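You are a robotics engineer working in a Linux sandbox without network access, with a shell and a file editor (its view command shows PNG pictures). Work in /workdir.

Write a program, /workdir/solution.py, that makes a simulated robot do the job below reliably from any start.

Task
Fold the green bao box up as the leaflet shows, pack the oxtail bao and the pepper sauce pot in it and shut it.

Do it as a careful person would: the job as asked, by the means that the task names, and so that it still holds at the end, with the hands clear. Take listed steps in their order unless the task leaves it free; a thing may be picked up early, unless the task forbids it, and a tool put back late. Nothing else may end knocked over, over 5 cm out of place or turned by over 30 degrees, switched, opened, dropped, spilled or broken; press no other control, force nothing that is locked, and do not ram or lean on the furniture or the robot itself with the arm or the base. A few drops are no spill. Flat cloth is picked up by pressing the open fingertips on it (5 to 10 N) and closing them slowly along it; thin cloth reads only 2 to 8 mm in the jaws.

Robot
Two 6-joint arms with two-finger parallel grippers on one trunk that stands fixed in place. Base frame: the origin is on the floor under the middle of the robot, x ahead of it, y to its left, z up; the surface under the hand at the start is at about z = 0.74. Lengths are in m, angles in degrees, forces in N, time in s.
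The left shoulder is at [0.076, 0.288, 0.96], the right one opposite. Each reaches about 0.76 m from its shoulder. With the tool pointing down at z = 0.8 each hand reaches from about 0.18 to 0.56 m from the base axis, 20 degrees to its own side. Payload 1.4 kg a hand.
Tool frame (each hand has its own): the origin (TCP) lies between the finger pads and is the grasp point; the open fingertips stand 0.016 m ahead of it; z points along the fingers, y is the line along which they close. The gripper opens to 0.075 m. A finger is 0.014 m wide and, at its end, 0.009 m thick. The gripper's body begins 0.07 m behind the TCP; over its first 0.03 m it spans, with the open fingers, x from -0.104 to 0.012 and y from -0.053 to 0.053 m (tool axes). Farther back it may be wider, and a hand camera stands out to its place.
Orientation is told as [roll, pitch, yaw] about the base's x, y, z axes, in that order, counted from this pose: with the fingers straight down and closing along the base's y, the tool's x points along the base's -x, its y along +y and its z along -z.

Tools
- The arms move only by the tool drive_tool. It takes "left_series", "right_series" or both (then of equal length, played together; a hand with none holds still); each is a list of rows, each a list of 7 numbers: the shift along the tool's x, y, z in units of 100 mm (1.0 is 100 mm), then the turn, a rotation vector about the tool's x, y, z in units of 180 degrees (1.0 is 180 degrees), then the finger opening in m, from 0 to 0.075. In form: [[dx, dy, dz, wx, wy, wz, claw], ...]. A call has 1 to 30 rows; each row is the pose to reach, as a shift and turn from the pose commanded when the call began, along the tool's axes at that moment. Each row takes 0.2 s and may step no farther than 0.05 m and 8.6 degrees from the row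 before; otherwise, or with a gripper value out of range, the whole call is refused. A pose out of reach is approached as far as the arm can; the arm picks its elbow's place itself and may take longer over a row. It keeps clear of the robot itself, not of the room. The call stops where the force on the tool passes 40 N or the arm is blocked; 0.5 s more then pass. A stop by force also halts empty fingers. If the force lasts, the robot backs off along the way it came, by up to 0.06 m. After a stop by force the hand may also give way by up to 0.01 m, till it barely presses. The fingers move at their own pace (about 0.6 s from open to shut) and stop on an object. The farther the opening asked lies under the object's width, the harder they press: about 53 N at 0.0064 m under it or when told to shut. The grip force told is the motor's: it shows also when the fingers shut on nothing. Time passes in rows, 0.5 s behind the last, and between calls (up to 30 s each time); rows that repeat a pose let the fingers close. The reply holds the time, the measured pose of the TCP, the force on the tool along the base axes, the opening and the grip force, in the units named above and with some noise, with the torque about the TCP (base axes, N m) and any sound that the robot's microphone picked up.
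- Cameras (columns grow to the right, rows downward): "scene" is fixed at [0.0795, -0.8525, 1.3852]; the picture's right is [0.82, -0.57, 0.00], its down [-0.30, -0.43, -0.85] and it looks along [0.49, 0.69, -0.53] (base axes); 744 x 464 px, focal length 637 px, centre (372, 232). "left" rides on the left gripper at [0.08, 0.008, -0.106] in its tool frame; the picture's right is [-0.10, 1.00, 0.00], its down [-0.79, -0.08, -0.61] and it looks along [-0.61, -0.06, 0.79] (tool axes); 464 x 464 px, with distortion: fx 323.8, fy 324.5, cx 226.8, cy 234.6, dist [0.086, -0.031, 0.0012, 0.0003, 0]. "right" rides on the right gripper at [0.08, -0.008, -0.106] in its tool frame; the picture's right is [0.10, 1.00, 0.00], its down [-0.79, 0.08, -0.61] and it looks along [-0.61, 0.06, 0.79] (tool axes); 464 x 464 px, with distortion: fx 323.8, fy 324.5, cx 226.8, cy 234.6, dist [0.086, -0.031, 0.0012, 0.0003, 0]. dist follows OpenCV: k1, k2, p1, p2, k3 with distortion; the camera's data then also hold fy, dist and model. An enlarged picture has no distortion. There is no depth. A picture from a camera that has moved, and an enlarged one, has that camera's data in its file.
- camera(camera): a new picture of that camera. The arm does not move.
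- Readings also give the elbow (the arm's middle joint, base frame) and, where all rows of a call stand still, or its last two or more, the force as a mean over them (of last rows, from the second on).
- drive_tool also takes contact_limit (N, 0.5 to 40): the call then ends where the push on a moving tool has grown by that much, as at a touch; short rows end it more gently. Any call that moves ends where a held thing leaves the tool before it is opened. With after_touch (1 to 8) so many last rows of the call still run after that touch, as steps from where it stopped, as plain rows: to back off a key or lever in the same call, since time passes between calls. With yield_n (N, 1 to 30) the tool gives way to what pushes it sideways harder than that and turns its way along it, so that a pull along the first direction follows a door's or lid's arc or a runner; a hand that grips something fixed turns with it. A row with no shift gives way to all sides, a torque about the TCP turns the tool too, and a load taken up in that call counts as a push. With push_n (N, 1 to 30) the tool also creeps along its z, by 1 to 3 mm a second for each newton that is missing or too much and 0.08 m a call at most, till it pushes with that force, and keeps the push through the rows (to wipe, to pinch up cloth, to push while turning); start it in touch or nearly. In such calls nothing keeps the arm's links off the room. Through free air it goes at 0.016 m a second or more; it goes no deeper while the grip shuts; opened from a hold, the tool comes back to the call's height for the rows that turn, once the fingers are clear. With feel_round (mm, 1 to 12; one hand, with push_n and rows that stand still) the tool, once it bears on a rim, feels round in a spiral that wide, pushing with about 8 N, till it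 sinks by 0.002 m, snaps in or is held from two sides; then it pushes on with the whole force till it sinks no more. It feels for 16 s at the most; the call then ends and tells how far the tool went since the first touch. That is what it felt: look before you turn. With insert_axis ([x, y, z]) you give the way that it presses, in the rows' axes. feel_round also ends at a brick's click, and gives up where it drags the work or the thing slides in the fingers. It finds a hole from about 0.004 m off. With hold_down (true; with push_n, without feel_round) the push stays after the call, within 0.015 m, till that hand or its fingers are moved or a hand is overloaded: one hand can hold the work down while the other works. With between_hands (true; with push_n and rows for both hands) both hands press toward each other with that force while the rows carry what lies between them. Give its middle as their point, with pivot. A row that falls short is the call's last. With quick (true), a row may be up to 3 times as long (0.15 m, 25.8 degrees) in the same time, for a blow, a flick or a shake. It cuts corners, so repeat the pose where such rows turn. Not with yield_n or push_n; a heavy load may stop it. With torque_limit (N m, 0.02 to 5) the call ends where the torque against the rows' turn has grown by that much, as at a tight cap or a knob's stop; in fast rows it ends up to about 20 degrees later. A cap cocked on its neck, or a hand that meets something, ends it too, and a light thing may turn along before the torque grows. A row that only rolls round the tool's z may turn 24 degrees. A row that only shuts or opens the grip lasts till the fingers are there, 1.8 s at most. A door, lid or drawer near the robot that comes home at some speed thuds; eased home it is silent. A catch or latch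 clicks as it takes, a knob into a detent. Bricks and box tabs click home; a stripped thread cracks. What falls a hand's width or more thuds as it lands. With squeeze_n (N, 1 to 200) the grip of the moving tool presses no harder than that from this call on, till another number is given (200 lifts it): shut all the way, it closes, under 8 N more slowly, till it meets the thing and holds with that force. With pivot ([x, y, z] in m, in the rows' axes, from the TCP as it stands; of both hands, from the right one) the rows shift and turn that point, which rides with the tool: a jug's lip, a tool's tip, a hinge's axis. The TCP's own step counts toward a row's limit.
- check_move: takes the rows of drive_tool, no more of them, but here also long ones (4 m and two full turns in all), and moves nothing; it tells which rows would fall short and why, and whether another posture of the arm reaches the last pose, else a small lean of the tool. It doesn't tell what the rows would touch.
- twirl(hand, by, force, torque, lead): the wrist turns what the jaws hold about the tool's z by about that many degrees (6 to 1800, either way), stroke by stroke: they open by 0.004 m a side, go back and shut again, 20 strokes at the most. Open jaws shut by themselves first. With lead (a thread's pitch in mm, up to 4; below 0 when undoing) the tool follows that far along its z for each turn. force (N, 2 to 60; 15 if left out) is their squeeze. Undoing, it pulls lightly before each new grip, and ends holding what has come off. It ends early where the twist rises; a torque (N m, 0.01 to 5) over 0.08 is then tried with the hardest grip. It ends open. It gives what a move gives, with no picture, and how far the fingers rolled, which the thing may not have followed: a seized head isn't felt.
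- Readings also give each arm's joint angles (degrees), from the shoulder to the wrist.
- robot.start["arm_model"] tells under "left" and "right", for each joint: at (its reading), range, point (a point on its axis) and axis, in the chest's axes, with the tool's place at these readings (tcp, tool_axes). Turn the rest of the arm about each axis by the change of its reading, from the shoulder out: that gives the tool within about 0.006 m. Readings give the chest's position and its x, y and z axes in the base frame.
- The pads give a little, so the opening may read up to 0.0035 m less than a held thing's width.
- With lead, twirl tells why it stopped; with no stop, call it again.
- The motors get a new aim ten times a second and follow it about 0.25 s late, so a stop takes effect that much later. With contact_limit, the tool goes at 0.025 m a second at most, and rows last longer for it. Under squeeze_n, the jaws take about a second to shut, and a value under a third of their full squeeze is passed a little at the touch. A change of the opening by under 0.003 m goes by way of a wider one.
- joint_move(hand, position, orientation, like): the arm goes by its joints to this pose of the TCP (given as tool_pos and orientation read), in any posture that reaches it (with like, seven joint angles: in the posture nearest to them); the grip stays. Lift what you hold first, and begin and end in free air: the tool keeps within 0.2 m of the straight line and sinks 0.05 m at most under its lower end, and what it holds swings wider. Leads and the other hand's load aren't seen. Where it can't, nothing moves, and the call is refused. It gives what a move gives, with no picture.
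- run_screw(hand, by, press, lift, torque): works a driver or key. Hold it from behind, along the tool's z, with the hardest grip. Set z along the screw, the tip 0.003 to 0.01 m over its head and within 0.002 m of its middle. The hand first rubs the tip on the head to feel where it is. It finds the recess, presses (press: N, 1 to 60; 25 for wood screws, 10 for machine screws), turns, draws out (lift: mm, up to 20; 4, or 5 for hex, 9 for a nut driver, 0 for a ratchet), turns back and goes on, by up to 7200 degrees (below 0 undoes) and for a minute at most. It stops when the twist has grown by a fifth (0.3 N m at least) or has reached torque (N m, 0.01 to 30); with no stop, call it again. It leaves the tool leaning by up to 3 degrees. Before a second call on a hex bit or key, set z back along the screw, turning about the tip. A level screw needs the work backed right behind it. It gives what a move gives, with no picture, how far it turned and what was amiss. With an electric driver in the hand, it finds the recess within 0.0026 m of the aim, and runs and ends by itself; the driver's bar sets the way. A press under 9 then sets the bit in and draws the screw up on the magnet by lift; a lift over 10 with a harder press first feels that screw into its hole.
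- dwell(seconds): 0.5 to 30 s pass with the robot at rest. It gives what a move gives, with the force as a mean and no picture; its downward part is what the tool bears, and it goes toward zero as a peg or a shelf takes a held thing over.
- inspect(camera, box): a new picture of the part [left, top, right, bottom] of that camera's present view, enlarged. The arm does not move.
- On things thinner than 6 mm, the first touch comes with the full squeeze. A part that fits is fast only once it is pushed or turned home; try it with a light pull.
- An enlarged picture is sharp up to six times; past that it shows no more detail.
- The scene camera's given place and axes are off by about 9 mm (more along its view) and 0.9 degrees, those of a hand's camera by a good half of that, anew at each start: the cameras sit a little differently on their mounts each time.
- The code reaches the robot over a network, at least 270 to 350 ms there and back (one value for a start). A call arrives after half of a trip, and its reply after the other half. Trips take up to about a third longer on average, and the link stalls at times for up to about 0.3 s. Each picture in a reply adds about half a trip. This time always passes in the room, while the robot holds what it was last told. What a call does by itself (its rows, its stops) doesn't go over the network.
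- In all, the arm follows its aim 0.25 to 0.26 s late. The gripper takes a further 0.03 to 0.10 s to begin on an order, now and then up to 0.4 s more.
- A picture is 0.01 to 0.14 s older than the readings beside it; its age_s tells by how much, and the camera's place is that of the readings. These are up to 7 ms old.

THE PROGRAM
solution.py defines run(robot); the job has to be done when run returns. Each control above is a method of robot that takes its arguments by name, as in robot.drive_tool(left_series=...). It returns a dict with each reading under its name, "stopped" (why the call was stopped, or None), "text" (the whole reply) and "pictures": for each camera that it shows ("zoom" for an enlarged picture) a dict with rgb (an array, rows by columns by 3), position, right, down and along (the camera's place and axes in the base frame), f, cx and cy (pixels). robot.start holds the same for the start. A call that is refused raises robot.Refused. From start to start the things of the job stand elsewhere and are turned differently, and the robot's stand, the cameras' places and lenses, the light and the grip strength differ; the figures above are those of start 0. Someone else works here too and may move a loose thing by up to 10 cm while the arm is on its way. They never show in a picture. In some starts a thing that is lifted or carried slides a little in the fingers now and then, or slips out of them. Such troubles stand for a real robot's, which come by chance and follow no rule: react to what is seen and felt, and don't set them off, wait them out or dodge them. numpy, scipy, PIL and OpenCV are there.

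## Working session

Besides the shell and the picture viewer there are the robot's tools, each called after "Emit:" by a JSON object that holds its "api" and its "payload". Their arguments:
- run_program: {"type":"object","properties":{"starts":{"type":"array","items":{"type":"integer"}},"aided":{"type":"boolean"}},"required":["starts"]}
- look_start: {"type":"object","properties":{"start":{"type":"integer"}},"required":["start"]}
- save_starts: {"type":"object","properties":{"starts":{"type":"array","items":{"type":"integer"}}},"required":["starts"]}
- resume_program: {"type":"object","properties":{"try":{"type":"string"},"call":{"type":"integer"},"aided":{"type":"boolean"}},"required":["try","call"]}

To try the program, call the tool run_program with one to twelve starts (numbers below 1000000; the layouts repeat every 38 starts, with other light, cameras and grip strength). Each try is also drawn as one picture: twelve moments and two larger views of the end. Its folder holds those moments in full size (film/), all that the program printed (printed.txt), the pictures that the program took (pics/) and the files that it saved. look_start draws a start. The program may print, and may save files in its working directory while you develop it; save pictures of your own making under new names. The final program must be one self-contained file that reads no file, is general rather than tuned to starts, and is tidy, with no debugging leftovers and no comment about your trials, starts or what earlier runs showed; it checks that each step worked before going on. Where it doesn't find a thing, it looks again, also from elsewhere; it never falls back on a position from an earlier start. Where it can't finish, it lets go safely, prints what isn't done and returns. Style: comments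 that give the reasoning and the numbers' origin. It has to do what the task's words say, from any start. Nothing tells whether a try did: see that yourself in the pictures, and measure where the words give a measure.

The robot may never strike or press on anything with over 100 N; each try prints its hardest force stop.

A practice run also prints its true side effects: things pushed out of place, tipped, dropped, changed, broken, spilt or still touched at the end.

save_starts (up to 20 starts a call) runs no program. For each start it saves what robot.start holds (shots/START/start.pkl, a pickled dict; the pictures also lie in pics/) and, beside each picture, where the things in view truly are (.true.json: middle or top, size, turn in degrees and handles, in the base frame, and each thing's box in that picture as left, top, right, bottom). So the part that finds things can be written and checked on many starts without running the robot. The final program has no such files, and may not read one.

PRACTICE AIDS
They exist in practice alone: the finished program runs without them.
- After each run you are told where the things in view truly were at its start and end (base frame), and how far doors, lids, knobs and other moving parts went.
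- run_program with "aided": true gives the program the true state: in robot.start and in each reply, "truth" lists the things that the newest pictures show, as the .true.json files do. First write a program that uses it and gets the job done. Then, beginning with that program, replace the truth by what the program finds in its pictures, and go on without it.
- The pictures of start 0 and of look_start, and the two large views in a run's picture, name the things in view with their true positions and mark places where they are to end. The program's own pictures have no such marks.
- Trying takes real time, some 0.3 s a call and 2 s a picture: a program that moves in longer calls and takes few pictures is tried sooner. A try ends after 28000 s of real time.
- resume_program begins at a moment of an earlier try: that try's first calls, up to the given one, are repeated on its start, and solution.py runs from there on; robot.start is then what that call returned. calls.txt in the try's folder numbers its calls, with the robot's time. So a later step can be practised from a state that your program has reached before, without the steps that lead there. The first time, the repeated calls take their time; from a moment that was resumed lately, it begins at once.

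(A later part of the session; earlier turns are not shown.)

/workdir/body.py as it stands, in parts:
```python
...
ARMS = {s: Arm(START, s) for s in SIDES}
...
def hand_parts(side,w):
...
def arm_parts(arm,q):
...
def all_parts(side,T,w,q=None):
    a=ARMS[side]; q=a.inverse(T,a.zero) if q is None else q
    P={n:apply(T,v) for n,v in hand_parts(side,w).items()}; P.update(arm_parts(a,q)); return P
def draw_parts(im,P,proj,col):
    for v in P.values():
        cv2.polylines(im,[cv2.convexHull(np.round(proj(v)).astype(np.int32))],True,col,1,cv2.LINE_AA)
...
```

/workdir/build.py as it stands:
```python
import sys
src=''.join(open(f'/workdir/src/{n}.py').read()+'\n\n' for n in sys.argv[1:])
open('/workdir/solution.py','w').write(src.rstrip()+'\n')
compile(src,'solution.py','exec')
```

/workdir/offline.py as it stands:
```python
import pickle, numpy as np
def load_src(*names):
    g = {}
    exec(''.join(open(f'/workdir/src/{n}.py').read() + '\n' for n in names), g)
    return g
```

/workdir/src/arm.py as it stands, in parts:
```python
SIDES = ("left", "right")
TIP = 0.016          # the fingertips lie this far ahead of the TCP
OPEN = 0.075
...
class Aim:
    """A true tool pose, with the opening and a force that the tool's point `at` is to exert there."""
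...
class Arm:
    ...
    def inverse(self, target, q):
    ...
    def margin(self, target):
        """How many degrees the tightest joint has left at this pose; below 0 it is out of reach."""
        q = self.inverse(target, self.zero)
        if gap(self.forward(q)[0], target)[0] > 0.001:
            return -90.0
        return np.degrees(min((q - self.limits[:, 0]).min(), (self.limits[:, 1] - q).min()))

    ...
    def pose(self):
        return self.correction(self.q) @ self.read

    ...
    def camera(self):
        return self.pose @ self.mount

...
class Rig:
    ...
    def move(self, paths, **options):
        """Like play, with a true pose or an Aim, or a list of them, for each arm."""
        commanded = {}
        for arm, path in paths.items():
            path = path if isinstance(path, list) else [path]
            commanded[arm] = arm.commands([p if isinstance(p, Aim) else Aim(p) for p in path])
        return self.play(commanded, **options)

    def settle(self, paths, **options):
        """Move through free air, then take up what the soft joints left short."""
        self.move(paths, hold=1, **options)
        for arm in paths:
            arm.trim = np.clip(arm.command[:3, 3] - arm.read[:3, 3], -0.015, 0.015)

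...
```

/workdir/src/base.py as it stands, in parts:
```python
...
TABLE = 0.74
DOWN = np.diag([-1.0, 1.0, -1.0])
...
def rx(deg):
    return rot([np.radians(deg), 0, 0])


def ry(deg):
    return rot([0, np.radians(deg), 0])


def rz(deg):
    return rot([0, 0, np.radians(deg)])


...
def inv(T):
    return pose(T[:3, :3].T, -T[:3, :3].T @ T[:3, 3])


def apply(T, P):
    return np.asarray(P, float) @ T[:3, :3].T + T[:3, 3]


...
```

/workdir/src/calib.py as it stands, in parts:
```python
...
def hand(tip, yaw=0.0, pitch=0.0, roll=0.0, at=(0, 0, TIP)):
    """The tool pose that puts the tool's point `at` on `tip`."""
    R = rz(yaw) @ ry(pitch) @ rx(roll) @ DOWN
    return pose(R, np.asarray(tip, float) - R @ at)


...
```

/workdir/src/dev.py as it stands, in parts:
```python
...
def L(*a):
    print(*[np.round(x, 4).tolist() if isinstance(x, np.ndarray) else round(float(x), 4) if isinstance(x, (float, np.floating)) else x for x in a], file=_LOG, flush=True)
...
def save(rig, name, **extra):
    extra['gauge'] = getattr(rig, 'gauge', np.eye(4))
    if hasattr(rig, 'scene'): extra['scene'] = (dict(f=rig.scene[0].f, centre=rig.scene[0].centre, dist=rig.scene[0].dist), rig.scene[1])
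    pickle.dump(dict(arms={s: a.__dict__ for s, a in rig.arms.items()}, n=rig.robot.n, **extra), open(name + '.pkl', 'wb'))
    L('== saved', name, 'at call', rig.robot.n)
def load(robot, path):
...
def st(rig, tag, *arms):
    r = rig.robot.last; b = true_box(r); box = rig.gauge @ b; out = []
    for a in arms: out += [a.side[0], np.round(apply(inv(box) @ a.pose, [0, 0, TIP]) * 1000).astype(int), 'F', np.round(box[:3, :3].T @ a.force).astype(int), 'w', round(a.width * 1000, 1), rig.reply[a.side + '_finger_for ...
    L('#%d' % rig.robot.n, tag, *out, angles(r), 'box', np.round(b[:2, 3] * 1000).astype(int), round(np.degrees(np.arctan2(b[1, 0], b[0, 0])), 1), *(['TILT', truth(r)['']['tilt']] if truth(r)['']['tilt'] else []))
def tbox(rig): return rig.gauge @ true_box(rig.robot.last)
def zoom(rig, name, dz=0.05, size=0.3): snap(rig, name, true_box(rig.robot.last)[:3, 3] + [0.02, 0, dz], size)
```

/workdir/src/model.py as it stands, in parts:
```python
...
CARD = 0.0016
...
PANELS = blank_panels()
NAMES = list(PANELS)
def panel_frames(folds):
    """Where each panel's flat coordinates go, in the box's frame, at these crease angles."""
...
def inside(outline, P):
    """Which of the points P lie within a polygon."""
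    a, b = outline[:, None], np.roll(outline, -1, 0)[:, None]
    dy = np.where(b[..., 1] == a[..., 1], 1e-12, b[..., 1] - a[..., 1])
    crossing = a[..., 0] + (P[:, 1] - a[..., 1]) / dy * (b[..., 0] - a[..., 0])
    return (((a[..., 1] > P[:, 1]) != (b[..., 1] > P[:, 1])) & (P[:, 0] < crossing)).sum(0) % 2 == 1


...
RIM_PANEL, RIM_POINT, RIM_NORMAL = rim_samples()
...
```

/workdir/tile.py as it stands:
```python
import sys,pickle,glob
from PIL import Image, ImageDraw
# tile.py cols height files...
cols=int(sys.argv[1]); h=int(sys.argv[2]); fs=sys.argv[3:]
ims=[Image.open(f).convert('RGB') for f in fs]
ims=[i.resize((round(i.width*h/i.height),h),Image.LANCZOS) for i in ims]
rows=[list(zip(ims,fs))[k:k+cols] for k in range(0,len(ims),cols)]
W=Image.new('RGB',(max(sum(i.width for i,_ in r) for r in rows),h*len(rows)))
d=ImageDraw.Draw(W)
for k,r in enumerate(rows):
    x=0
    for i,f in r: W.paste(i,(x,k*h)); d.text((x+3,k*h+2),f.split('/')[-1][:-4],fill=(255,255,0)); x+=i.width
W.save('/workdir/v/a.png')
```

View /workdir/v/leaf.png

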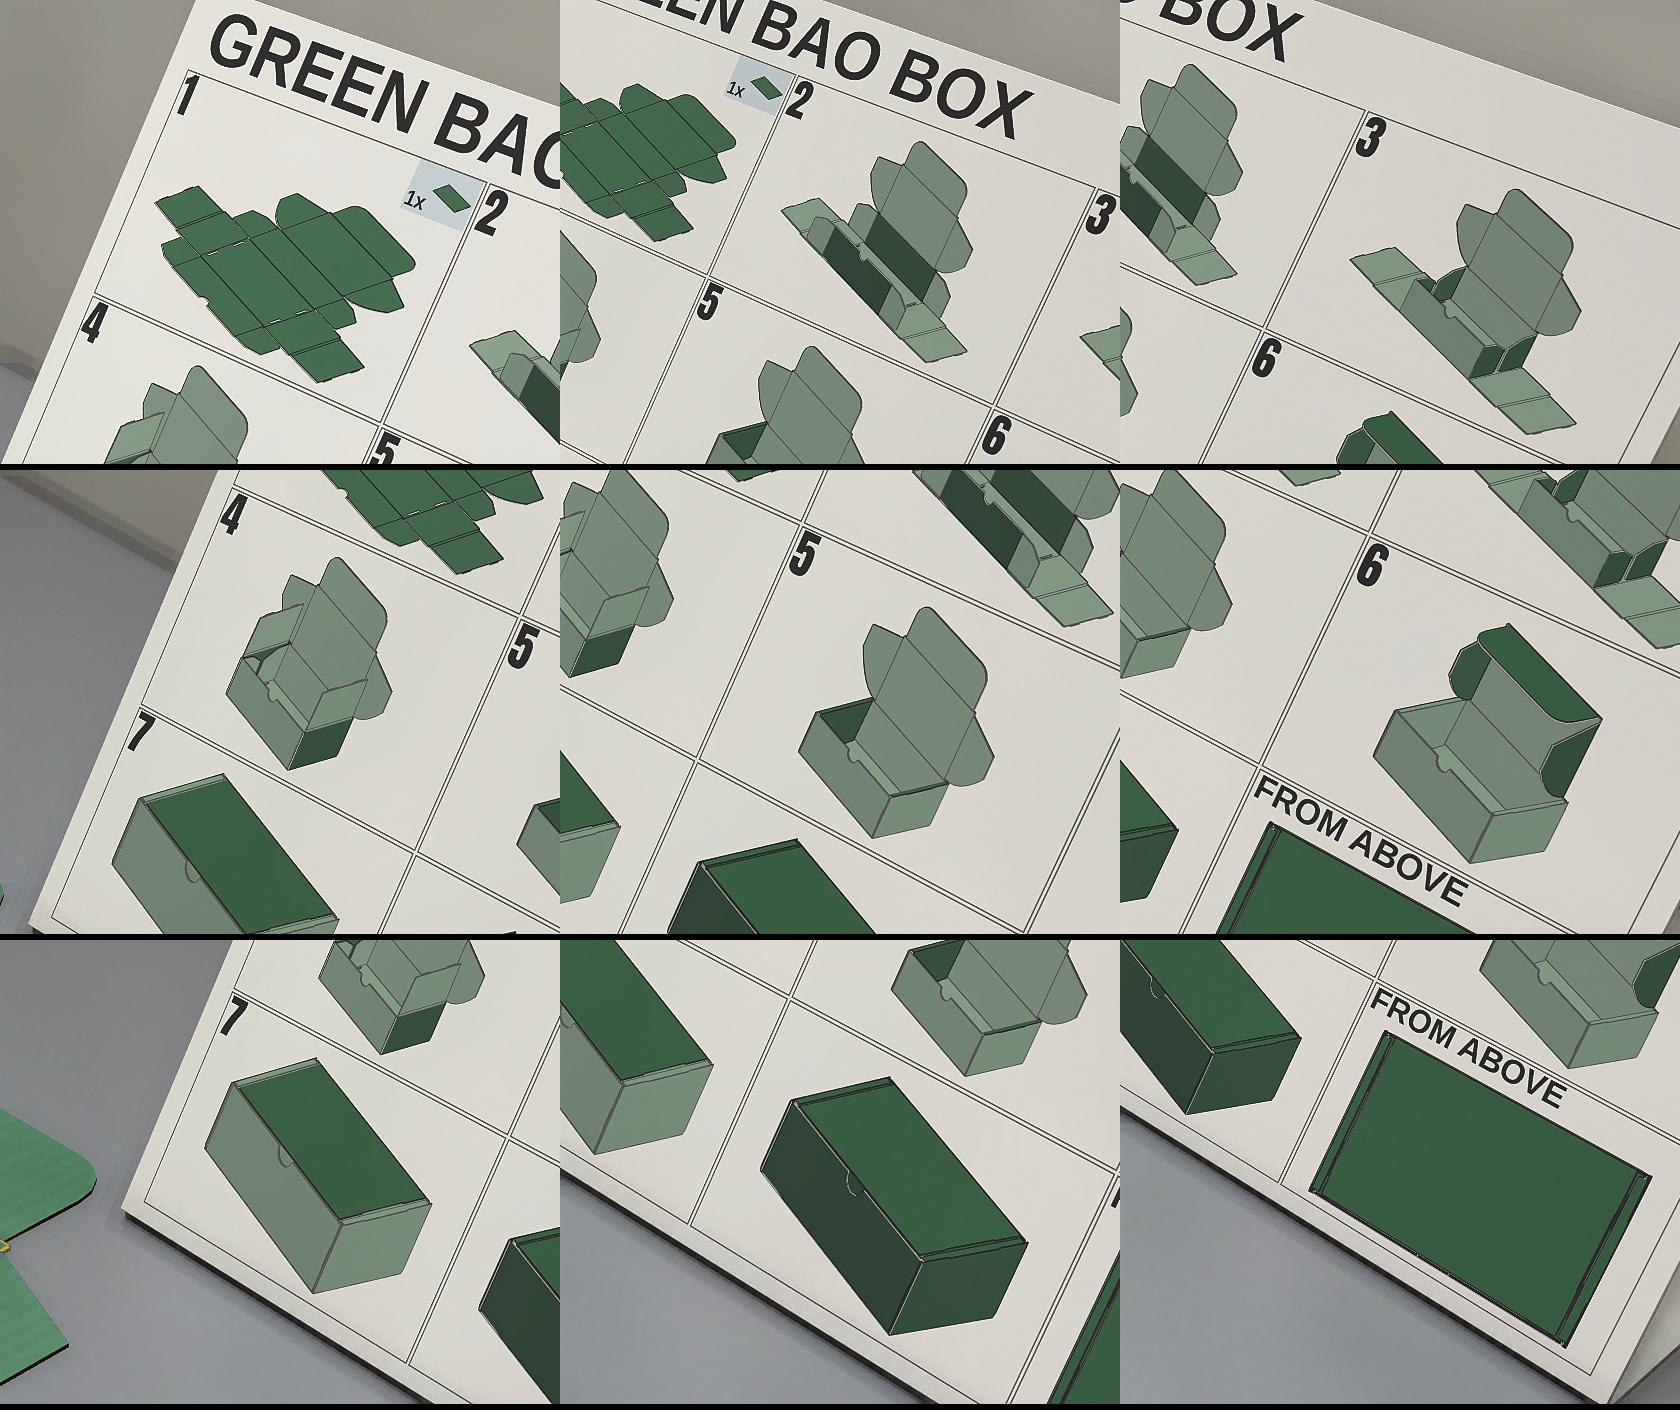

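View /workdir/v/rect0.png

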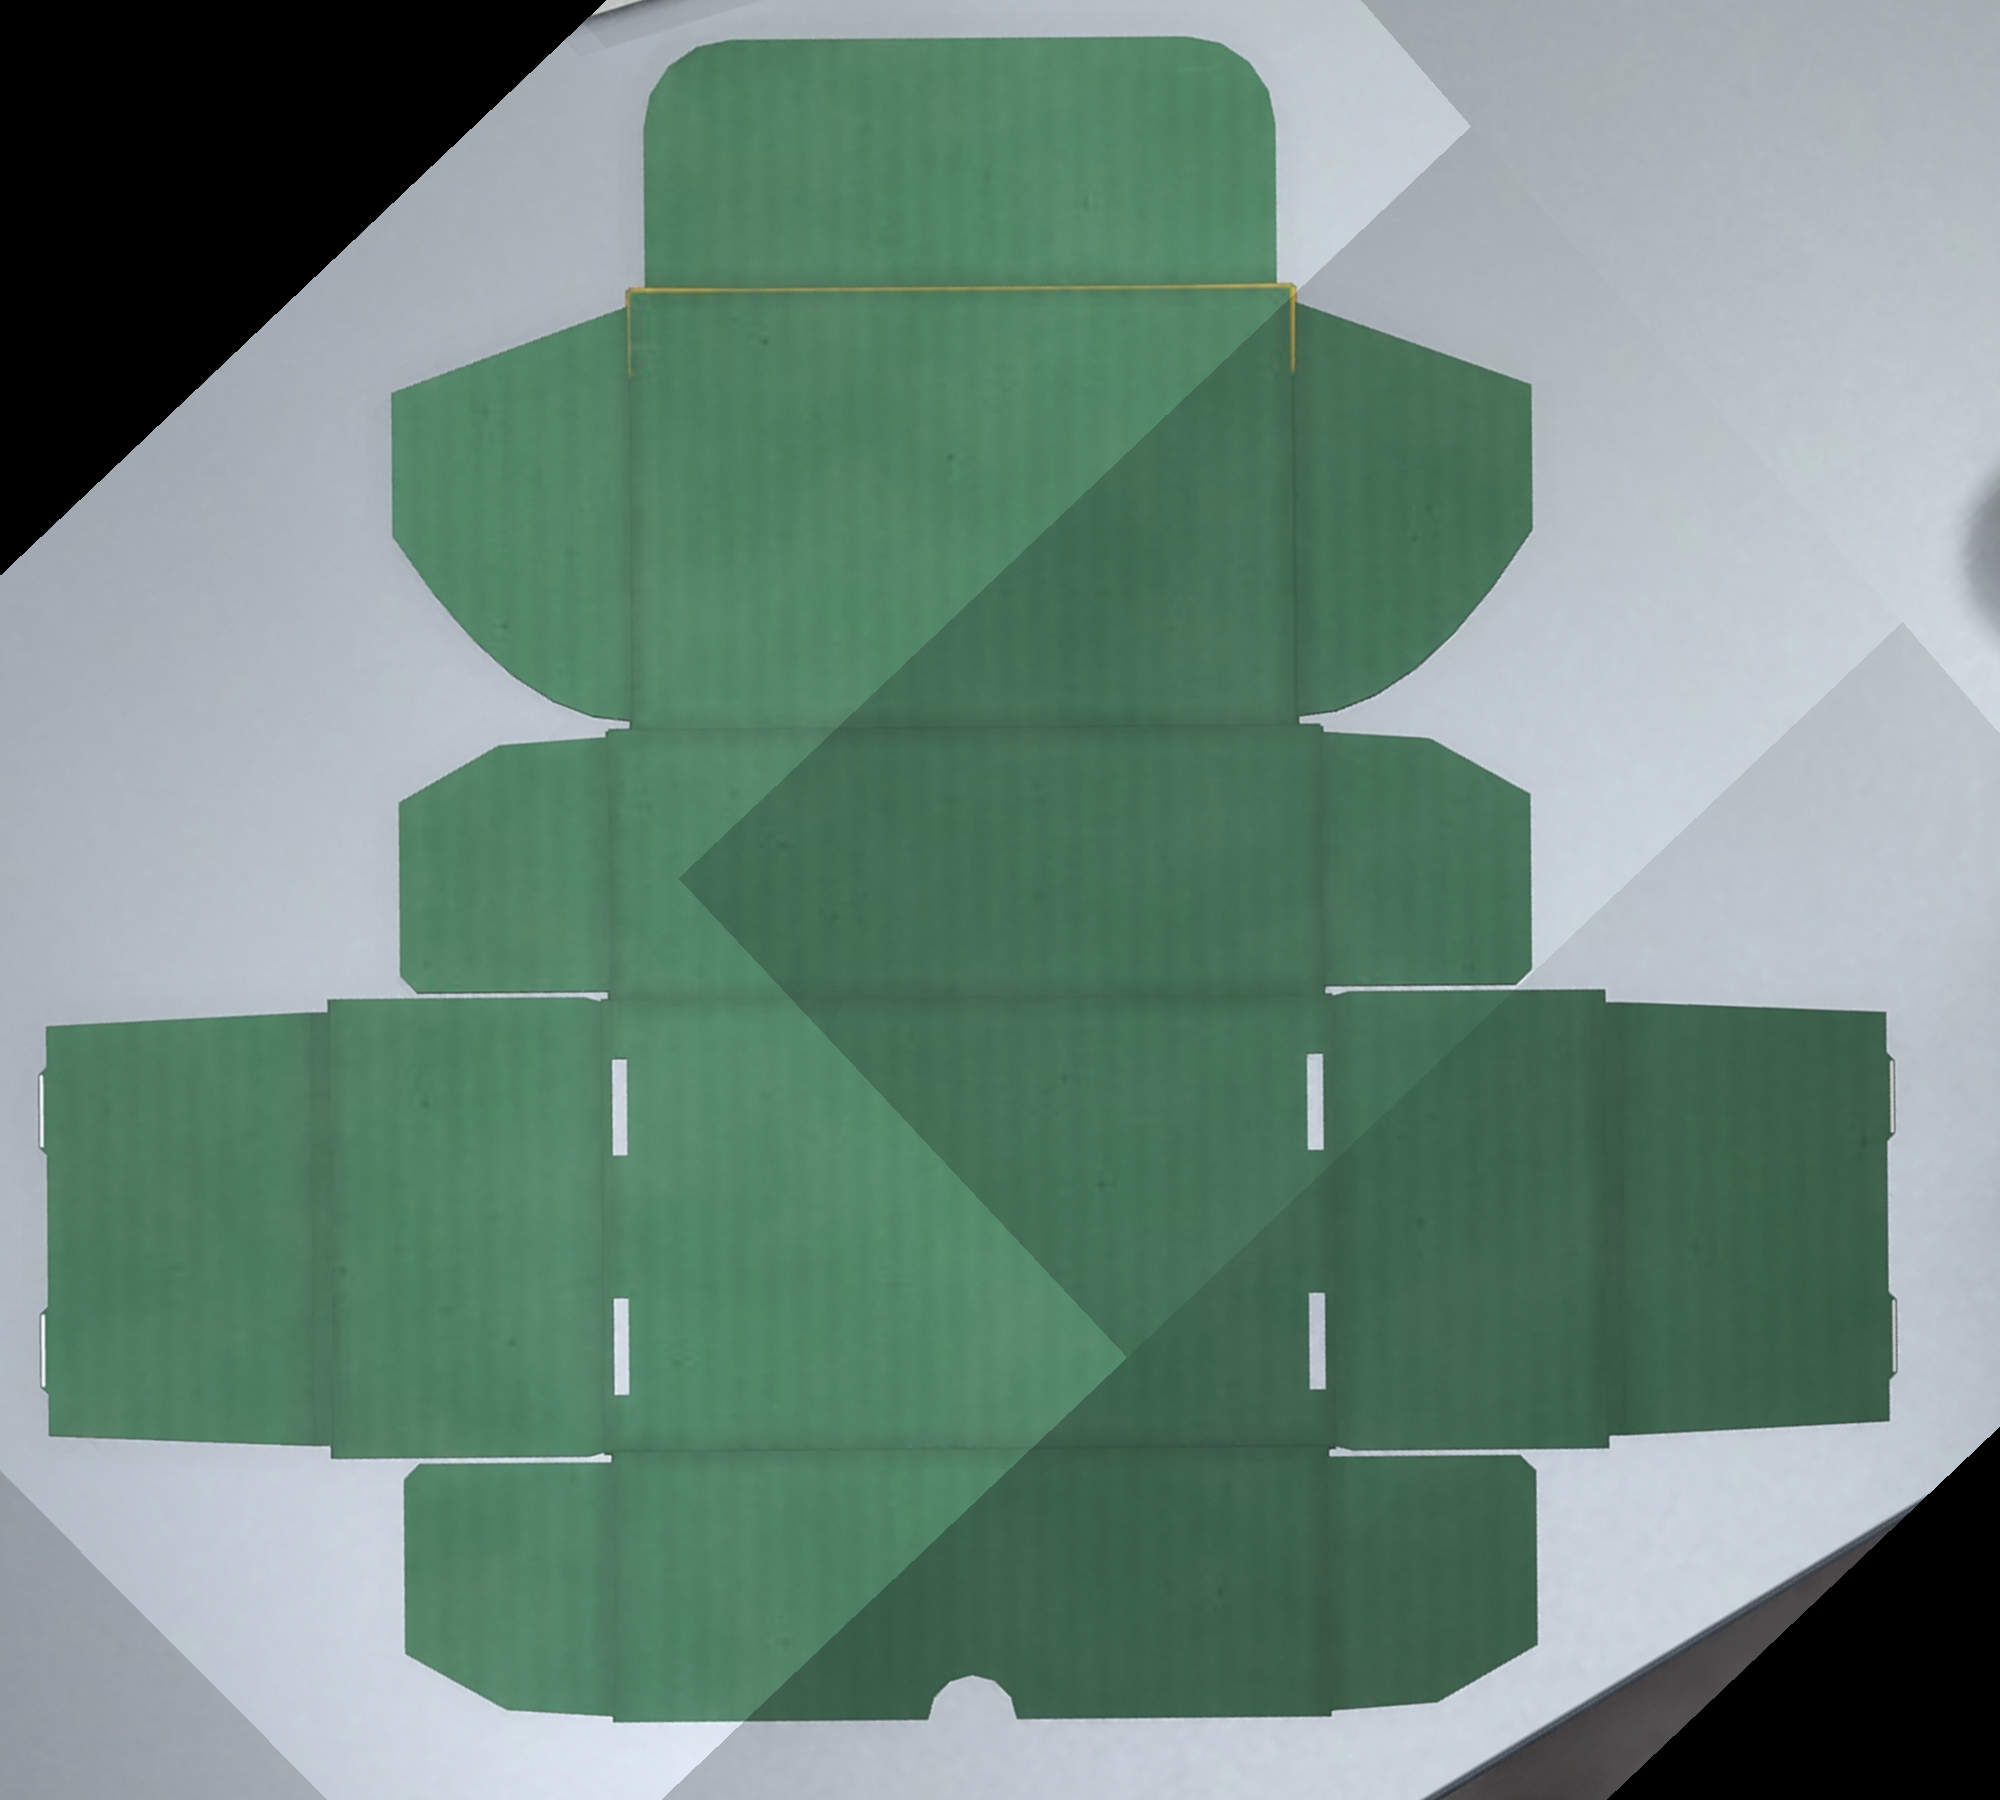

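```bash
cd /workdir; cat src/e5.py src/e7.py; cat runs/024_start0/log.txt; python3 -c "
from body import *
for s in SIDES:
    a=ARMS[s]; print(np.degrees(a.limits).T); print(a.points); print(a.axes)
"
```

```text
def run(robot):
    rig, d = load(robot, '009_start0/cal'); box = d['box']; Lh, Rh = rig.left, rig.right
    Y = -0.04
    def f(roll, z=0.001, N=0, grip=None, w=0.075, x=-0.0455, share=0.0):
        at = np.array((0, -w / 2 - 0.009, 0.0173))
        return Aim(box @ hand([x, Y, z], 90, 0, roll, at), grip, (0, 0, -N), at + [0, share * (w + 0.009), 0])
    def st(tag, look=True):
        status(rig, box, tag, [Rh]); w = Rh.width
        AB = [(0, w / 2, 0.0173), (0, -w / 2 - 0.009, 0.0173)]
        L('     ff', rig.reply['right_finger_force'], 'tq', rig.reply['right_wrist_torque'], 'read: roll', np.round(np.degrees(np.arcsin(Rh.pose[2, 1])), 1), 'A,B', np.round(apply(inv(box) @ Rh.pose, AB) * 1000, 1))
        if look:
            v = rig.look('right'); C, n = fit_flat(v, inv(box) @ Rh.camera); T = C @ inv(Rh.mount)
            cv2.imwrite('s_%03d_%s.png' % (rig.robot.n, tag), v.rgb[..., ::-1])
            L('     seen', n, 'roll', np.round(np.degrees(np.arcsin(T[2, 1])), 1), 'A,B', np.round(apply(T, AB) * 1000, 1))
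    rig.settle({Rh: f(0, 0.02, grip=0.075)})
    rig.settle({Rh: f(-1, 0.008)}); st('above', False)
    rig.move({Rh: f(-1.5, -0.004)}, step=0.005, hold=1); st('touch', False)
    rig.move({Rh: f(-1.5, N=20, share=0.15)}, step=0.005, hold=1); st('down')
    rig.move({Rh: f(-1.5, N=20, grip=0.0, w=0.068, share=0.15)}, hold=3, squeeze_n=12); st('shut')
    w = Rh.width
    rig.move({Rh: [f(a, N=22, w=w - 0.002 * a / 45) for a in range(2, 46, 5)]}, turn=6, hold=1); st('rolled', False)
    snap(rig, 'rolled', box[:3, 3], 0.25)
    rig.move({Rh: f(42, N=10, grip=0.075)}, hold=3, squeeze_n=200); st('open', False)
    rig.settle({Rh: [f(42, 0.01), f(20, 0.04), f(0, 0.04, x=-0.034)]}); st('up', False)
    snap(rig, 'end', box[:3, 3], 0.25)
    save(rig, 'p1', box=box)
def run(robot):
    rig, d = load(robot, '018_start0/p4'); box0 = box = d['box']; Lh, Rh = rig.left, rig.right
    def st(tag):
        L('#%d' % rig.robot.n, tag, angles(rig.robot.last), truth(rig.robot.last)['']['centre'], truth(rig.robot.last)['']['tilt'], 'F', Rh.force)
    def track():
        c = truth(rig.robot.last)['']['centre']; b = box0.copy(); b[:2, 3] += np.array(c[:2]) - [0.370, -0.074]; b[:3, :3] = rz(truth(rig.robot.last)['']['yaw'] + 84) @ b[:3, :3]; return b
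    rig.robot.camera(camera='scene'); box = track()
    def f(phi, r=0.055, side=1):
        p = np.radians(phi)
        return box @ hand([-0.056 - r * np.cos(p) - side * 0.001 * np.sin(p), -0.05, r * np.sin(p) - side * 0.001 * np.cos(p)], 90, -15, 0, (0.007, -side * 0.009, 0.0173))
    H = lambda p, y=90: box @ hand(p, y, -15 if y > 0 else -30, 0, (0.007, 0, 0.0173))
    st('begin')
    rig.move({Rh: [box @ hand([-0.075, -0.04, 0.1], 90), Aim(H([-0.14, -0.05, 0.1]), 0.0)]}, hold=4, squeeze_n=200); rig.move({Rh: H([-0.14, -0.05, 0.015])}); st('start')
    for a in (25, 35, 45, 55):
        rig.move({Rh: f(a)}, step=0.01, hold=1); st('free %d' % a)
    box = track(); rig.move({Rh: f(15, 0.075)}, step=0.02)
    rig.move({Lh: [Aim(H([0, 0.2, 0.1], -90), 0.075), H([0, 0.2, 0.015], -90)]}, hold=1)
    rig.move({Lh: Aim(H([0, 0.2, 0.001], -90), None, (0, 0, -10))}, step=0.005, hold=1); st('held')
    save(rig, 'held', box=box)
    def sweep(a, b, **k):
        rig.move({Rh: [f(x, **k) for x in np.linspace(a, b, 2 + int(abs(a - b) / 12))]}, step=0.02, hold=1); st('sweep %d' % b)
    sweep(15, 90); sweep(90, 30); sweep(30, 140); sweep(140, 45)
    sweep(45, 140)
    rig.robot.dwell(seconds=30); st('dwelt')
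    sweep(140, 45)
    rig.robot.dwell(seconds=30); st('rested')
    sweep(45, 160); sweep(160, 45)
    sweep(45, 178); snap(rig, 'flat', box[:3, 3], 0.25); sweep(178, 45)
    rig.move({Rh: [H([-0.1, -0.05, 0.09]), H([0.0, -0.05, 0.09]), f(135, side=-1)]})
    for b in (75, 60, 45, 30):
        sweep(135, b, side=-1); sweep(b, 135, side=-1)
    snap(rig, 'end', box[:3, 3], 0.25)
resume left off by [0.0004, 0.2]
resume right off by [0.0006, 0.2439]
#83 begin  box [353, -24] 2.8
margins 57.5807 39.3973 35.7609
#86 down r [91, -111, -1] F [0, 0, 12] w 74.9 0.0  box [355, -24] 2.8
#87 caught r [89, -107, -1] F [0, -1, 12] w 67.0 5.1  box [355, -27] 3.5
#88 rolled r [89, -104, 13] F [-3, -4, 11] w 60.5 5.9 rbe=30 box [355, -27] 3.5
#89 shut r [89, -101, 14] F [1, -4, 13] w 57.5 5.8 rbe=35 box [355, -27] 3.5
#91 left r [92, -120, 78] F [5, 2, 0] w 74.7 0.1 rbe=12 box [352, -14] 4.2
margins 56.5168 38.0606 34.3031
#94 down r [92, -110, -1] F [-1, 1, 13] w 74.6 0.1 rbe=12 box [352, -14] 4.2
#95 caught r [91, -105, -1] F [0, 0, 12] w 67.6 5.4 rbe=12 box [353, -17] 4.1
#96 rolled r [91, -102, 13] F [3, 0, 9] w 58.1 5.1 rbe=42 box [353, -17] 4.1
#97 shut r [90, -101, 13] F [-1, -6, 13] w 52.8 5.2 rbe=46 box [352, -16] 4.2
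#99 left r [90, -121, 76] F [-2, -1, 2] w 75.0 0.0 rbe=18 box [350, -2] 5.1
margins 55.5253 36.2643 32.2825
#102 down r [91, -111, -1] F [0, 1, 12] w 75.0 0.0 rbe=18 box [350, -2] 5.1
#103 caught r [89, -105, -1] F [0, 0, 12] w 65.3 6.1 rbe=18 box [350, -6] 5.6
#104 rolled r [89, -105, 12] F [3, 1, 11] w 57.5 0.1 rbe=30 box [350, -4] 5.4
#105 shut r [89, -104, 12] F [1, -4, 14] w 52.2 5.2 rbe=33 box [350, -4] 5.4
#107 left r [91, -131, 77] F [6, 4, 0] w 74.6 0.0 rbe=9 rlw=1 box [345, 19] 6.3
== saved ear at call 108
[[-148.  -88.    2.  -88.    2. -118.]
 [ 173.  118.  175.   88.  178.  118.]]
[[0.06  0.3   0.919]
 [0.076 0.288 0.96 ]
 [0.167 0.221 1.198]
 [0.37  0.071 1.192]
 [0.402 0.048 1.118]
 [0.37  0.071 1.083]]
[[ 0.     0.    -1.   ]
 [ 0.594  0.804  0.   ]
 [ 0.594  0.804  0.   ]
 [ 0.594  0.804  0.   ]
 [ 0.804 -0.594  0.003]
 [-0.005 -0.001  1.   ]]
[[-148.  -88.    2.  -88.    2. -118.]
 [ 173.  118.  175.   88.  178.  118.]]
[[ 0.06  -0.3    0.919]
 [ 0.08  -0.296  0.96 ]
 [ 0.139 -0.286  1.217]
 [ 0.388 -0.243  1.226]
 [ 0.427 -0.236  1.152]
 [ 0.388 -0.243  1.117]]
[[ 0.     0.     1.   ]
 [-0.171  0.985  0.   ]
 [-0.171  0.985  0.   ]
 [-0.171  0.985  0.   ]
 [-0.985 -0.171  0.002]
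 [-0.003  0.003 -1.   ]]
```

```bash
cd /workdir; cat > src/fold.py <<'EOF'
THICK = 0.009        # a fingertip's thickness
HALF = 0.007         # and half its width


def pinch(rig, arm, crease, s, length, lean=0.0, roll=25, pumps=3):
    """Raise a flap with one hand. `crease` is a frame on its crease; the flap lies toward s * y."""
    back = min(OPEN + THICK - length - 0.007, 0.026)

    def aim(rho, width, z=CARD / 2, force=0.0, grip=None, share=0.0, back=back):
        at = np.array([HALF * bool(lean), -s * (width / 2 + THICK), TIP])
        R = rx(s * rho) @ ry(lean) @ DOWN
        return Aim(crease @ pose(R, [0, -s * back, z] - R @ at), grip, (0, 0, -force),
                   at + [0, s * share * (width + THICK), 0])

    touch = back - THICK + length
    L('margins', arm.margin(aim(0, OPEN).target), arm.margin(aim(roll, touch).target), arm.margin(aim(roll, 0).target))
    rig.settle({arm: [aim(-1, OPEN, 0.04, grip=OPEN), aim(-1, OPEN, 0.008)]}, squeeze_n=200)
    rig.move({arm: aim(-1.5, OPEN, -0.004)}, step=0.005, hold=1)
    for _ in range(pumps):
        rig.move({arm: aim(-1.5, OPEN, force=12, share=0.15)}, step=0.01, hold=1); st(rig, 'down', arm)
        rig.move({arm: aim(-1.5, touch, force=12, share=0.15, grip=0.0)}, hold=4, squeeze_n=8); st(rig, 'caught', arm)
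        w = arm.width
        if w > 0.04:
            rig.move({arm: [aim(a, w - 0.008 * a / roll, force=12) for a in np.linspace(0, roll, 5)[1:]]}, hold=2); st(rig, 'rolled', arm)
        if arm.width < 0.04:
            break
        rig.move({arm: aim(roll, OPEN, force=12, grip=OPEN)}, hold=2, squeeze_n=200); st(rig, 'opened', arm)
    rig.move({arm: aim(10, 0, force=3, back=THICK + 0.001, grip=0.0)}, hold=3, squeeze_n=8); st(rig, 'shut', arm)
    rig.move({arm: aim(10, 0, 0.006, back=THICK + 0.001)}, hold=1)
    rig.move({arm: Aim(aim(10, 0, 0.006, back=THICK + 0.001).target, OPEN)}, hold=2, squeeze_n=200)
    rig.move({arm: aim(5, 0, 0.08, back=THICK + 0.001)}); st(rig, 'left', arm)
EOF
cat > src/f3.py <<'EOF'
def run(robot):
    rig, d = load(robot, '023_start0/cal'); Lh, Rh = rig.left, rig.right
    rig.robot.camera(camera='scene'); st(rig, 'begin')
    pinch(rig, Rh, tbox(rig) @ pose(None, (0.182, -0.0825, 0)), -1, 0.0583, lean=-15)
    zoom(rig, 'wing'); save(rig, 'wing')
    rig.move({Rh: hand([0.3, -0.25, 0.9], 0, 0, 20)})
    pinch(rig, Lh, tbox(rig) @ pose(None, (0.0, 0.1625, 0)), 1, 0.067, lean=0)
    zoom(rig, 'inner'); save(rig, 'inner')
EOF
python3 build.py base model vision0 arm calib dev fold f3
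```

```text
(no output)
```

Emit:
{"api": "resume_program", "payload": {"try": "023_start0", "call": 82, "aided": true}}

```text
start 0: the program ran to its end; ended at 197 s after 30 calls; force stops 0; side effects: none; picture: runs/025_start0/film.png
truly, at the start (base frame, m): green bao box middle [0.37, -0.074, 0.741], turned -84.0 degrees; oxtail bao middle [0.436, 0.278, 0.761], turned 51.0 degrees; green bao box inside top [0.374, -0.074, 0.742], turned -84.0 degrees; pepper sauce pot middle [0.504, -0.331, 0.756], turned -177.0 degrees; green bao box left wall top middle [0.354, 0.085, 0.741], turned to 0.0 degrees (shut 90.0, open 0.0); green bao box left outer wall middle [0.358, 0.049, 0.741], turned to -0.0 degrees (shut 90.0, open 0.0); green bao box left inner wall middle [0.351, 0.12, 0.741], turned to 0.0 degrees (shut 90.0, open 0.0); green bao box left front ear middle [0.272, 0.029, 0.741], turned to -0.0 degrees (shut 90.0, open 0.0); green bao box left back ear middle [0.446, 0.047, 0.741], turned to 0.0 degrees (shut 90.0, open 0.0); green bao box right wall top middle [0.387, -0.234, 0.741], turned to 0.0 degrees (shut 90.0, open 0.0); green bao box right inner wall middle [0.39, -0.269, 0.741], turned to 0.0 degrees (shut 90.0, open 0.0); green bao box right outer wall middle [0.383, -0.198, 0.741], turned to -0.0 degrees (shut 90.0, open 0.0); green bao box right front ear middle [0.294, -0.196, 0.741], turned to -0.0 degrees (shut 90.0, open 0.0); green bao box front wall middle [0.282, -0.083, 0.741], turned to 0.0 degrees (shut 90.0, open 0.0); green bao box right back ear middle [0.469, -0.178, 0.741], turned to 0.0 degrees (shut 90.0, open 0.0); green bao box back wall middle [0.46, -0.065, 0.741], turned to -0.0 degrees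 (shut 90.0, open 0.0)
truly, at the end (base frame, m): green bao box middle [0.326, -0.02, 0.741], turned -84.0 degrees; oxtail bao middle [0.436, 0.278, 0.761], turned 51.0 degrees; green bao box inside top [0.33, -0.02, 0.742], turned -84.0 degrees; pepper sauce pot middle [0.504, -0.331, 0.756], turned -177.0 degrees; green bao box left wall top middle [0.311, 0.139, 0.741], turned to 1.2 degrees (shut 90.0, open 0.0); green bao box left inner wall middle [0.307, 0.174, 0.742], turned to 0.2 degrees (shut 90.0, open 0.0); green bao box left outer wall middle [0.314, 0.104, 0.741], turned to -0.0 degrees (shut 90.0, open 0.0); green bao box left back ear middle [0.403, 0.101, 0.741], turned to 0.0 degrees (shut 90.0, open 0.0); green bao box right inner wall middle [0.345, -0.215, 0.741], turned to 0.0 degrees (shut 90.0, open 0.0); green bao box left front ear middle [0.228, 0.084, 0.741], turned to 0.0 degrees (shut 90.0, open 0.0); green bao box right wall top middle [0.342, -0.18, 0.741], turned to 0.0 degrees (shut 90.0, open 0.0); green bao box right front ear middle [0.25, -0.142, 0.741], turned to 0.1 degrees (shut 90.0, open 0.0); green bao box right outer wall middle [0.338, -0.144, 0.741], turned to 0.0 degrees (shut 90.0, open 0.0); green bao box left lid wing middle [0.494, 0.104, 0.741], turned to 0.1 degrees (shut 90.0, open 0.0); green bao box back wall middle [0.415, -0.012, 0.741], turned to -0.0 degrees (shut 90.0, open 0.0); green bao box front wall middle [0.238, -0.029, 0.741], turned to 0.1 degrees (shut 90.0, open 0.0)
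truly, parts that move: green bao box left wall top turns from 90 (shut) to 0 (open) degrees: 0 at the start, -0.4 to 1.2 on the way, 1.2 at the end; green bao box left outer wall turns from 90 (shut) to 0 (open) degrees: -0 at the start, -0.1 to -0 on the way, -0 at the end; green bao box left inner wall turns from 90 (shut) to 0 (open) degrees: 0 at the start, -0.5 to 0.5 on the way, 0.2 at the end; green bao box left front ear turns from 90 (shut) to 0 (open) degrees: -0 at the start, -0 to -0 on the way, 0 at the end; green bao box left back ear turns from 90 (shut) to 0 (open) degrees: 0 at the start, 0 to 0 on the way, 0 at the end; green bao box right wall top turns from 90 (shut) to 0 (open) degrees: 0 at the start, 0 to 0 on the way, 0 at the end; green bao box right inner wall turns from 90 (shut) to 0 (open) degrees: 0 at the start, 0 to 0 on the way, 0 at the end; green bao box right outer wall turns from 90 (shut) to 0 (open) degrees: -0 at the start, -0 to 0.1 on the way, 0 at the end
```

```bash
cd /workdir; R=$(ls -d runs/*|tail -1); echo $R; cat $R/log.txt $R/printed.txt; python3 tile.py 3 400 $R/s_*
```

```text
runs/025_start0
resume left off by [0.0004, 0.2]
resume right off by [0.0006, 0.2439]
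#83 begin  box [353, -24] 2.8
margins 44.3297 -90.0 -90.0
#86 down r [188, -113, -1] F [5, 1, 14] w 75.0 0.0  box [353, -24] 2.8
#87 caught r [187, -109, -1] F [-3, -1, 13] w 65.2 6.0  box [354, -26] 2.6
   #88 drive_tool None {'right hand out of reach, approached as far as the arm can': "row 4 (row 4: the arm can't take that pose from this posture; short by 0.005 m and 2.0 degrees)"}
#88 rolled r [187, -104, 14] F [1, -1, 11] w 59.9 5.8 rlw=29 box [354, -26] 2.6
#89 opened r [184, -123, 16] F [0, -2, 22] w 73.7 0.0  box [352, -22] 3.5
#90 down r [182, -131, -4] F [0, -5, 27] w 74.2 0.0  box [352, -22] 3.4
#91 caught r [182, -119, -5] F [-2, -5, 27] w 48.5 5.4  box [353, -22] 3.5
   #92 drive_tool None {'right hand out of reach, approached as far as the arm can': "row 4 (row 4: the arm can't take that pose from this posture; short by 0.006 m and 3.0 degrees)"}
#92 rolled r [185, -102, 4] F [1, -1, 23] w 24.2 0.0  box [353, -23] 3.3
#93 shut r [184, -93, -3] F [-1, -2, 26] w 0.6 0.2  box [353, -23] 3.3
#96 left r [165, -116, 6] F [-6, -3, 1] w 74.8 0.0 rlw=6 box [340, -6] 7.0
== saved wing at call 97
margins 51.9321 36.9107 34.8969
#101 down l [1, 201, -1] F [1, -2, 12] w 74.8 0.0  box [332, -5] 5.7
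#102 caught l [-1, 197, -1] F [0, 1, 10] w 64.7 5.1  box [332, -3] 5.7
#103 rolled l [0, 188, 13] F [0, 2, 11] w 45.9 0.1  box [332, -1] 5.4
#104 opened l [0, 200, 20] F [2, 0, 11] w 74.3 0.1  box [331, 0] 5.4
#105 down l [0, 206, 0] F [2, 2, 14] w 74.4 0.1  box [331, 0] 5.4
#106 caught l [0, 199, 0] F [0, 3, 13] w 52.8 1.2  box [331, 1] 5.4
#107 rolled l [1, 181, 7] F [0, 2, 7] w 14.0 0.1  box [331, 4] 5.7
#108 shut l [2, 174, 2] F [2, 0, 3] w 0.1 24.8  box [327, -6] 5.3
#111 left l [5, 179, 77] F [-1, -1, -1] w 74.7 0.0 lwt=1 box [326, -20] 5.7
== saved inner at call 112
```

```bash
cd /workdir; sed -n '1,40p' runs/025_start0/calls.txt | cut -c1-260 | tail -32; ls runs/025_start0
```

```text
9 13.4 s camera
10 16.4 s drive_tool
11 16.7 s camera
12 19.4 s drive_tool
13 19.8 s camera
14 22.9 s drive_tool
15 23.3 s camera
16 26.3 s drive_tool
17 26.6 s camera
18 29.6 s drive_tool
19 32.0 s drive_tool
20 32.4 s camera
21 35.3 s drive_tool
22 35.6 s camera
23 38.4 s drive_tool
24 38.7 s camera
25 41.3 s drive_tool
26 41.6 s camera
27 44.5 s drive_tool
28 44.9 s camera
29 47.8 s drive_tool
30 48.1 s camera
31 50.9 s drive_tool
32 51.2 s camera
33 54.3 s drive_tool
34 54.6 s camera
35 57.6 s drive_tool
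36 57.9 s camera
37 64.6 s camera
38 66.3 s drive_tool
39 67.9 s drive_tool
40 69.8 s drive_tool
calls.txt
film
film.png
inner.pkl
log.txt
pics
printed.txt
s_097_wing.png
s_112_inner.png
solution.py
wing.pkl
```

```bash
cd /workdir; cat > clear.py <<'EOF'
"""offline clearance of hand/arm against the card, table and other arm"""
from body import *
def panel_points(step=0.005):
    out={}
    for i,n in enumerate(NAMES):
        o=PANELS[n][3]; lo,hi=o.min(0),o.max(0)
        g=np.array([[x,y] for x in np.arange(lo[0]+step/2,hi[0],step*1.6) for y in np.arange(lo[1]+step/2,hi[1],step*1.6)]).reshape(-1,2)
        g=g[inside(o,g)] if len(g) else g
        out[n]=np.r_[np.c_[g,np.zeros(len(g))],RIM_POINT[RIM_PANEL==i],np.c_[o,np.zeros(len(o))]]
    return out
PP=panel_points()
def card_points(folds,box=np.eye(4)):
    fr=panel_frames(folds); P=[apply(box@fr[n],PP[n]) for n in NAMES]
    return np.vstack(P), np.concatenate([[i]*len(p) for i,p in enumerate(P)])
_H={}
def hulls(side,w,cut=0.015):
    key=(side,round(w,4),cut)
    if key not in _H:
        P=hand_parts(side,w)
        for k in ('finger+1','finger-1'):
            v=P[k].copy(); t=cut/0.074
            v[:4]=v[:4]+(v[4:]-v[:4])*t; P['tip'+k[-2:]]=np.r_[P[k][:4],v[:4]]; P[k]=v
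        _H[key]={n:(np.unique(np.round(ConvexHull(v).equations,6),axis=0),v) for n,v in P.items()}
    return _H[key]
def sd(eq,Q): return (Q@eq[:,:3].T+eq[:,3]).max(1)
def clearance(side,T,w,pts,arm=True,q=None):
    """part -> (mm, what). T in base frame; pts=(points,labels) in base frame"""
    P,lab=pts; Q=apply(inv(T),P); out={}
    for n,(eq,v) in hulls(side,w).items():
        d=sd(eq,Q); k=d.argmin(); z=apply(T,v)[:,2].min()-TABLE
        out[n]=(d[k]*1000-.8,NAMES[lab[k]]) if d[k]<z else (z*1000,'table')
    if arm:
        a=ARMS[side]; q=a.inverse(T,a.zero) if q is None else q
        for n,v in arm_parts(a,q).items():
            if n in('elbow','upper'): continue
            d=sd(ConvexHull(v).equations,P); k=d.argmin(); z=v[:,2].min()-TABLE
            out[n]=(d[k]*1000-.8,NAMES[lab[k]]) if d[k]<z else (z*1000,'table')
    return out
def worst(c,names=None):
    n=min((k for k in c if (k in names if names else not k.startswith(('tip','finger')))),key=lambda k:c[k][0]); return '%s-%s %.0f'%(n,c[n][1],c[n][0])
def report(side,T,w,folds,box,tag=''):
    c=clearance(side,T,w,card_points(folds,box))
    print(tag,'| m %.0f |'%ARMS[side].margin(T),worst(c,('tip+1','tip-1')),'|',worst(c,('finger+1','finger-1')),'|',worst(c))
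def dense(v,n=3):
    h=ConvexHull(v); out=[v]
    for s in h.simplices:
        for a,b in ((0,1),(1,2),(0,2)): out.append(v[s[a]]+np.linspace(0,1,n+2)[1:-1,None]*(v[s[b]]-v[s[a]]))
    return np.vstack(out)
def between(Tl,wl,Tr,wr):
    A=all_parts('left',Tl,wl); B=all_parts('right',Tr,wr); best=(1,'')
    EA={n:ConvexHull(v).equations for n,v in A.items()}; EB={n:ConvexHull(v).equations for n,v in B.items()}
    DA={n:dense(v) for n,v in A.items()}; DB={n:dense(v) for n,v in B.items()}
    for a in A:
        for b in B:
            d=min(sd(EA[a],DB[b]).min(),sd(EB[b],DA[a]).min())
            if d<best[0]: best=(d,a+'-'+b)
    return '%s %.0f'%(best[1],best[0]*1000)
def boxat(x=0.35,y=0,h=0): return pose(rz(h),(x,y,TABLE+CARD/2))
def sketch(items,folds,box,size=420,span=0.56):
    """three orthographic views; items=[(side,T,w)]"""
    ims=[]; fr=panel_frames(folds); c=box[:3,3]
    for R,o in ((np.array([[0,-1,0],[-1,0,0]]),[0.03,0,0]),(np.array([[0,-1,0],[0,0,-1]]),[0,0,0.2]),(np.array([[1,0,0],[0,0,-1]]),[0,0,0.2])):
        im=np.full((size,size,3),255,np.uint8); pr=lambda X:(X-c-o)@R.T*size/span+size/2
        for n in NAMES:
            cv2.polylines(im,[np.round(pr(apply(box@fr[n],np.c_[PANELS[n][3],np.zeros(len(PANELS[n][3]))]))).astype(np.int32)],True,(0,140,0),1,cv2.LINE_AA)
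        for s,T,w in items: draw_parts(im,{k:v for k,v in all_parts(s,T,w).items() if k not in('elbow','upper','fore')},pr,(0,0,220) if s=='right' else (220,0,0))
        ims.append(im)
    return np.hstack(ims)
EOF
cat > plan1.py <<'EOF'
from clear import *
import itertools
box=boxat(0.37)
# closed fingers pushing the back wall from behind, coming from the right side
def tipT(folds,yaw,pitch,roll,r,Y):
    fr=panel_frames(folds)['back']; R=rz(yaw)@ry(pitch)@rx(roll)@DOWN
    cs=np.array([[x,y,TIP] for x in(-.007,.007) for y in(-.009,.009)]); n=fr[:3,2]
    lead=((cs-[0,0,TIP])@R.T@n).max()
    return box@hand(apply(fr,[0.056+r,Y,-0.0008-lead]),yaw,pitch,roll)
for wall,ear in ((20,25),(35,20),(50,10),(70,0),(90,0),(115,0),(145,0)):
    folds={'back':wall,'right back ear':ear}; pts=card_points(folds,box); res=[]
    for yaw,pitch,roll in itertools.product(range(-30,121,15),range(-60,46,15),range(-45,76,15)):
        T=tipT(folds,yaw,pitch,roll,0.052,-0.075); c=clearance('right',T,0,pts,arm=False)
        s=min(min(v[0] for k,v in c.items() if not k.startswith(('tip','finger'))),5*min(c['finger+1'][0],c['finger-1'][0])+5)
        res.append((s,yaw,pitch,roll,T))
    res.sort(key=lambda r:-r[0]); k=0
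    for s,yaw,pitch,roll,T in res[:300]:
        if ARMS['right'].margin(T)>4:
            report('right',T,0,folds,box,f'wall {wall} y{yaw} p{pitch} r{roll}'); k+=1
            if k==4: break
EOF
time python3 plan1.py
```

```text
wall 20 y0 p-15 r0 | m 51 | tip+1-back -3 | finger-1-right back ear 9 | body-right back ear 50
wall 20 y45 p-15 r-15 | m 59 | tip+1-back -2 | finger-1-right back ear 10 | body-right back ear 50
wall 20 y90 p0 r-15 | m 54 | tip-1-back -3 | finger-1-right back ear 11 | body-right back ear 50
wall 20 y30 p-15 r-15 | m 52 | tip+1-back -3 | finger+1-back 10 | body-floor 50
wall 35 y90 p0 r-30 | m 64 | tip-1-back -3 | finger-1-lid 11 | body-right outer 52
wall 35 y0 p-30 r0 | m 73 | tip+1-back -3 | finger-1-right back ear 10 | camera-front 51
wall 35 y105 p0 r-30 | m 48 | tip-1-back -4 | finger-1-back 8 | body-right back ear 46
wall 35 y60 p-15 r-30 | m 65 | tip+1-back -2 | finger-1-right back ear 11 | body-floor 44
wall 50 y90 p0 r-45 | m 58 | tip-1-back -3 | finger-1-lid 11 | body-right outer 44
wall 50 y105 p0 r-45 | m 47 | tip-1-back -4 | finger-1-back 7 | body-right outer 42
wall 50 y45 p-30 r-30 | m 60 | tip-1-back -4 | finger-1-lid 8 | camera-right front ear 39
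wall 50 y60 p-30 r-30 | m 58 | tip-1-back -4 | finger-1-right wing 8 | camera-right top 39
wall 70 y75 p-30 r-45 | m 45 | tip-1-back -6 | finger-1-lid 4 | body-tuck 35
wall 70 y-30 p-45 r30 | m 40 | tip-1-back -4 | finger-1-right wing 3 | camera-front 21
wall 70 y30 p-45 r-30 | m 49 | tip-1-back -5 | finger-1-lid 3 | camera-right front ear 25
wall 70 y60 p-30 r-45 | m 51 | tip-1-back -5 | finger-1-lid 3 | body-tuck 25
wall 90 y15 p15 r60 | m 9 | tip-1-back 0 | finger+1-back 4 | body-right wing 18
wall 90 y15 p15 r45 | m 11 | tip+1-back 1 | finger+1-lid 4 | camera-right wing 16
wall 90 y15 p15 r30 | m 7 | tip+1-back 0 | finger+1-lid 4 | body-lid 13
wall 90 y0 p15 r15 | m 14 | tip-1-back 1 | finger-1-right back ear 3 | body-right wing 9
wall 115 y0 p30 r30 | m 7 | tip-1-back 2 | finger-1-right back ear 7 | body-right wing 31
wall 115 y15 p15 r60 | m 17 | tip-1-back 1 | finger-1-right back ear 6 | body-table 27
wall 115 y30 p0 r45 | m 20 | tip+1-back 1 | finger+1-lid 6 | camera-right wing 26
wall 115 y15 p15 r45 | m 19 | tip-1-back 1 | finger-1-right back ear 7 | camera-right wing 25
wall 145 y90 p-15 r30 | m 6 | tip+1-back 1 | finger+1-right wing 12 | body-right wing 55
wall 145 y60 p0 r30 | m 11 | tip+1-back 0 | finger+1-right wing 11 | body-right wing 55
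wall 145 y30 p15 r15 | m 12 | tip+1-back 0 | finger+1-lid 12 | body-lid 55
wall 145 y-30 p15 r-15 | m 6 | tip-1-back 1 | finger-1-lid 12 | body-right wing 54
real	0m31.629s
user	0m31.336s
sys	0m0.246s
```

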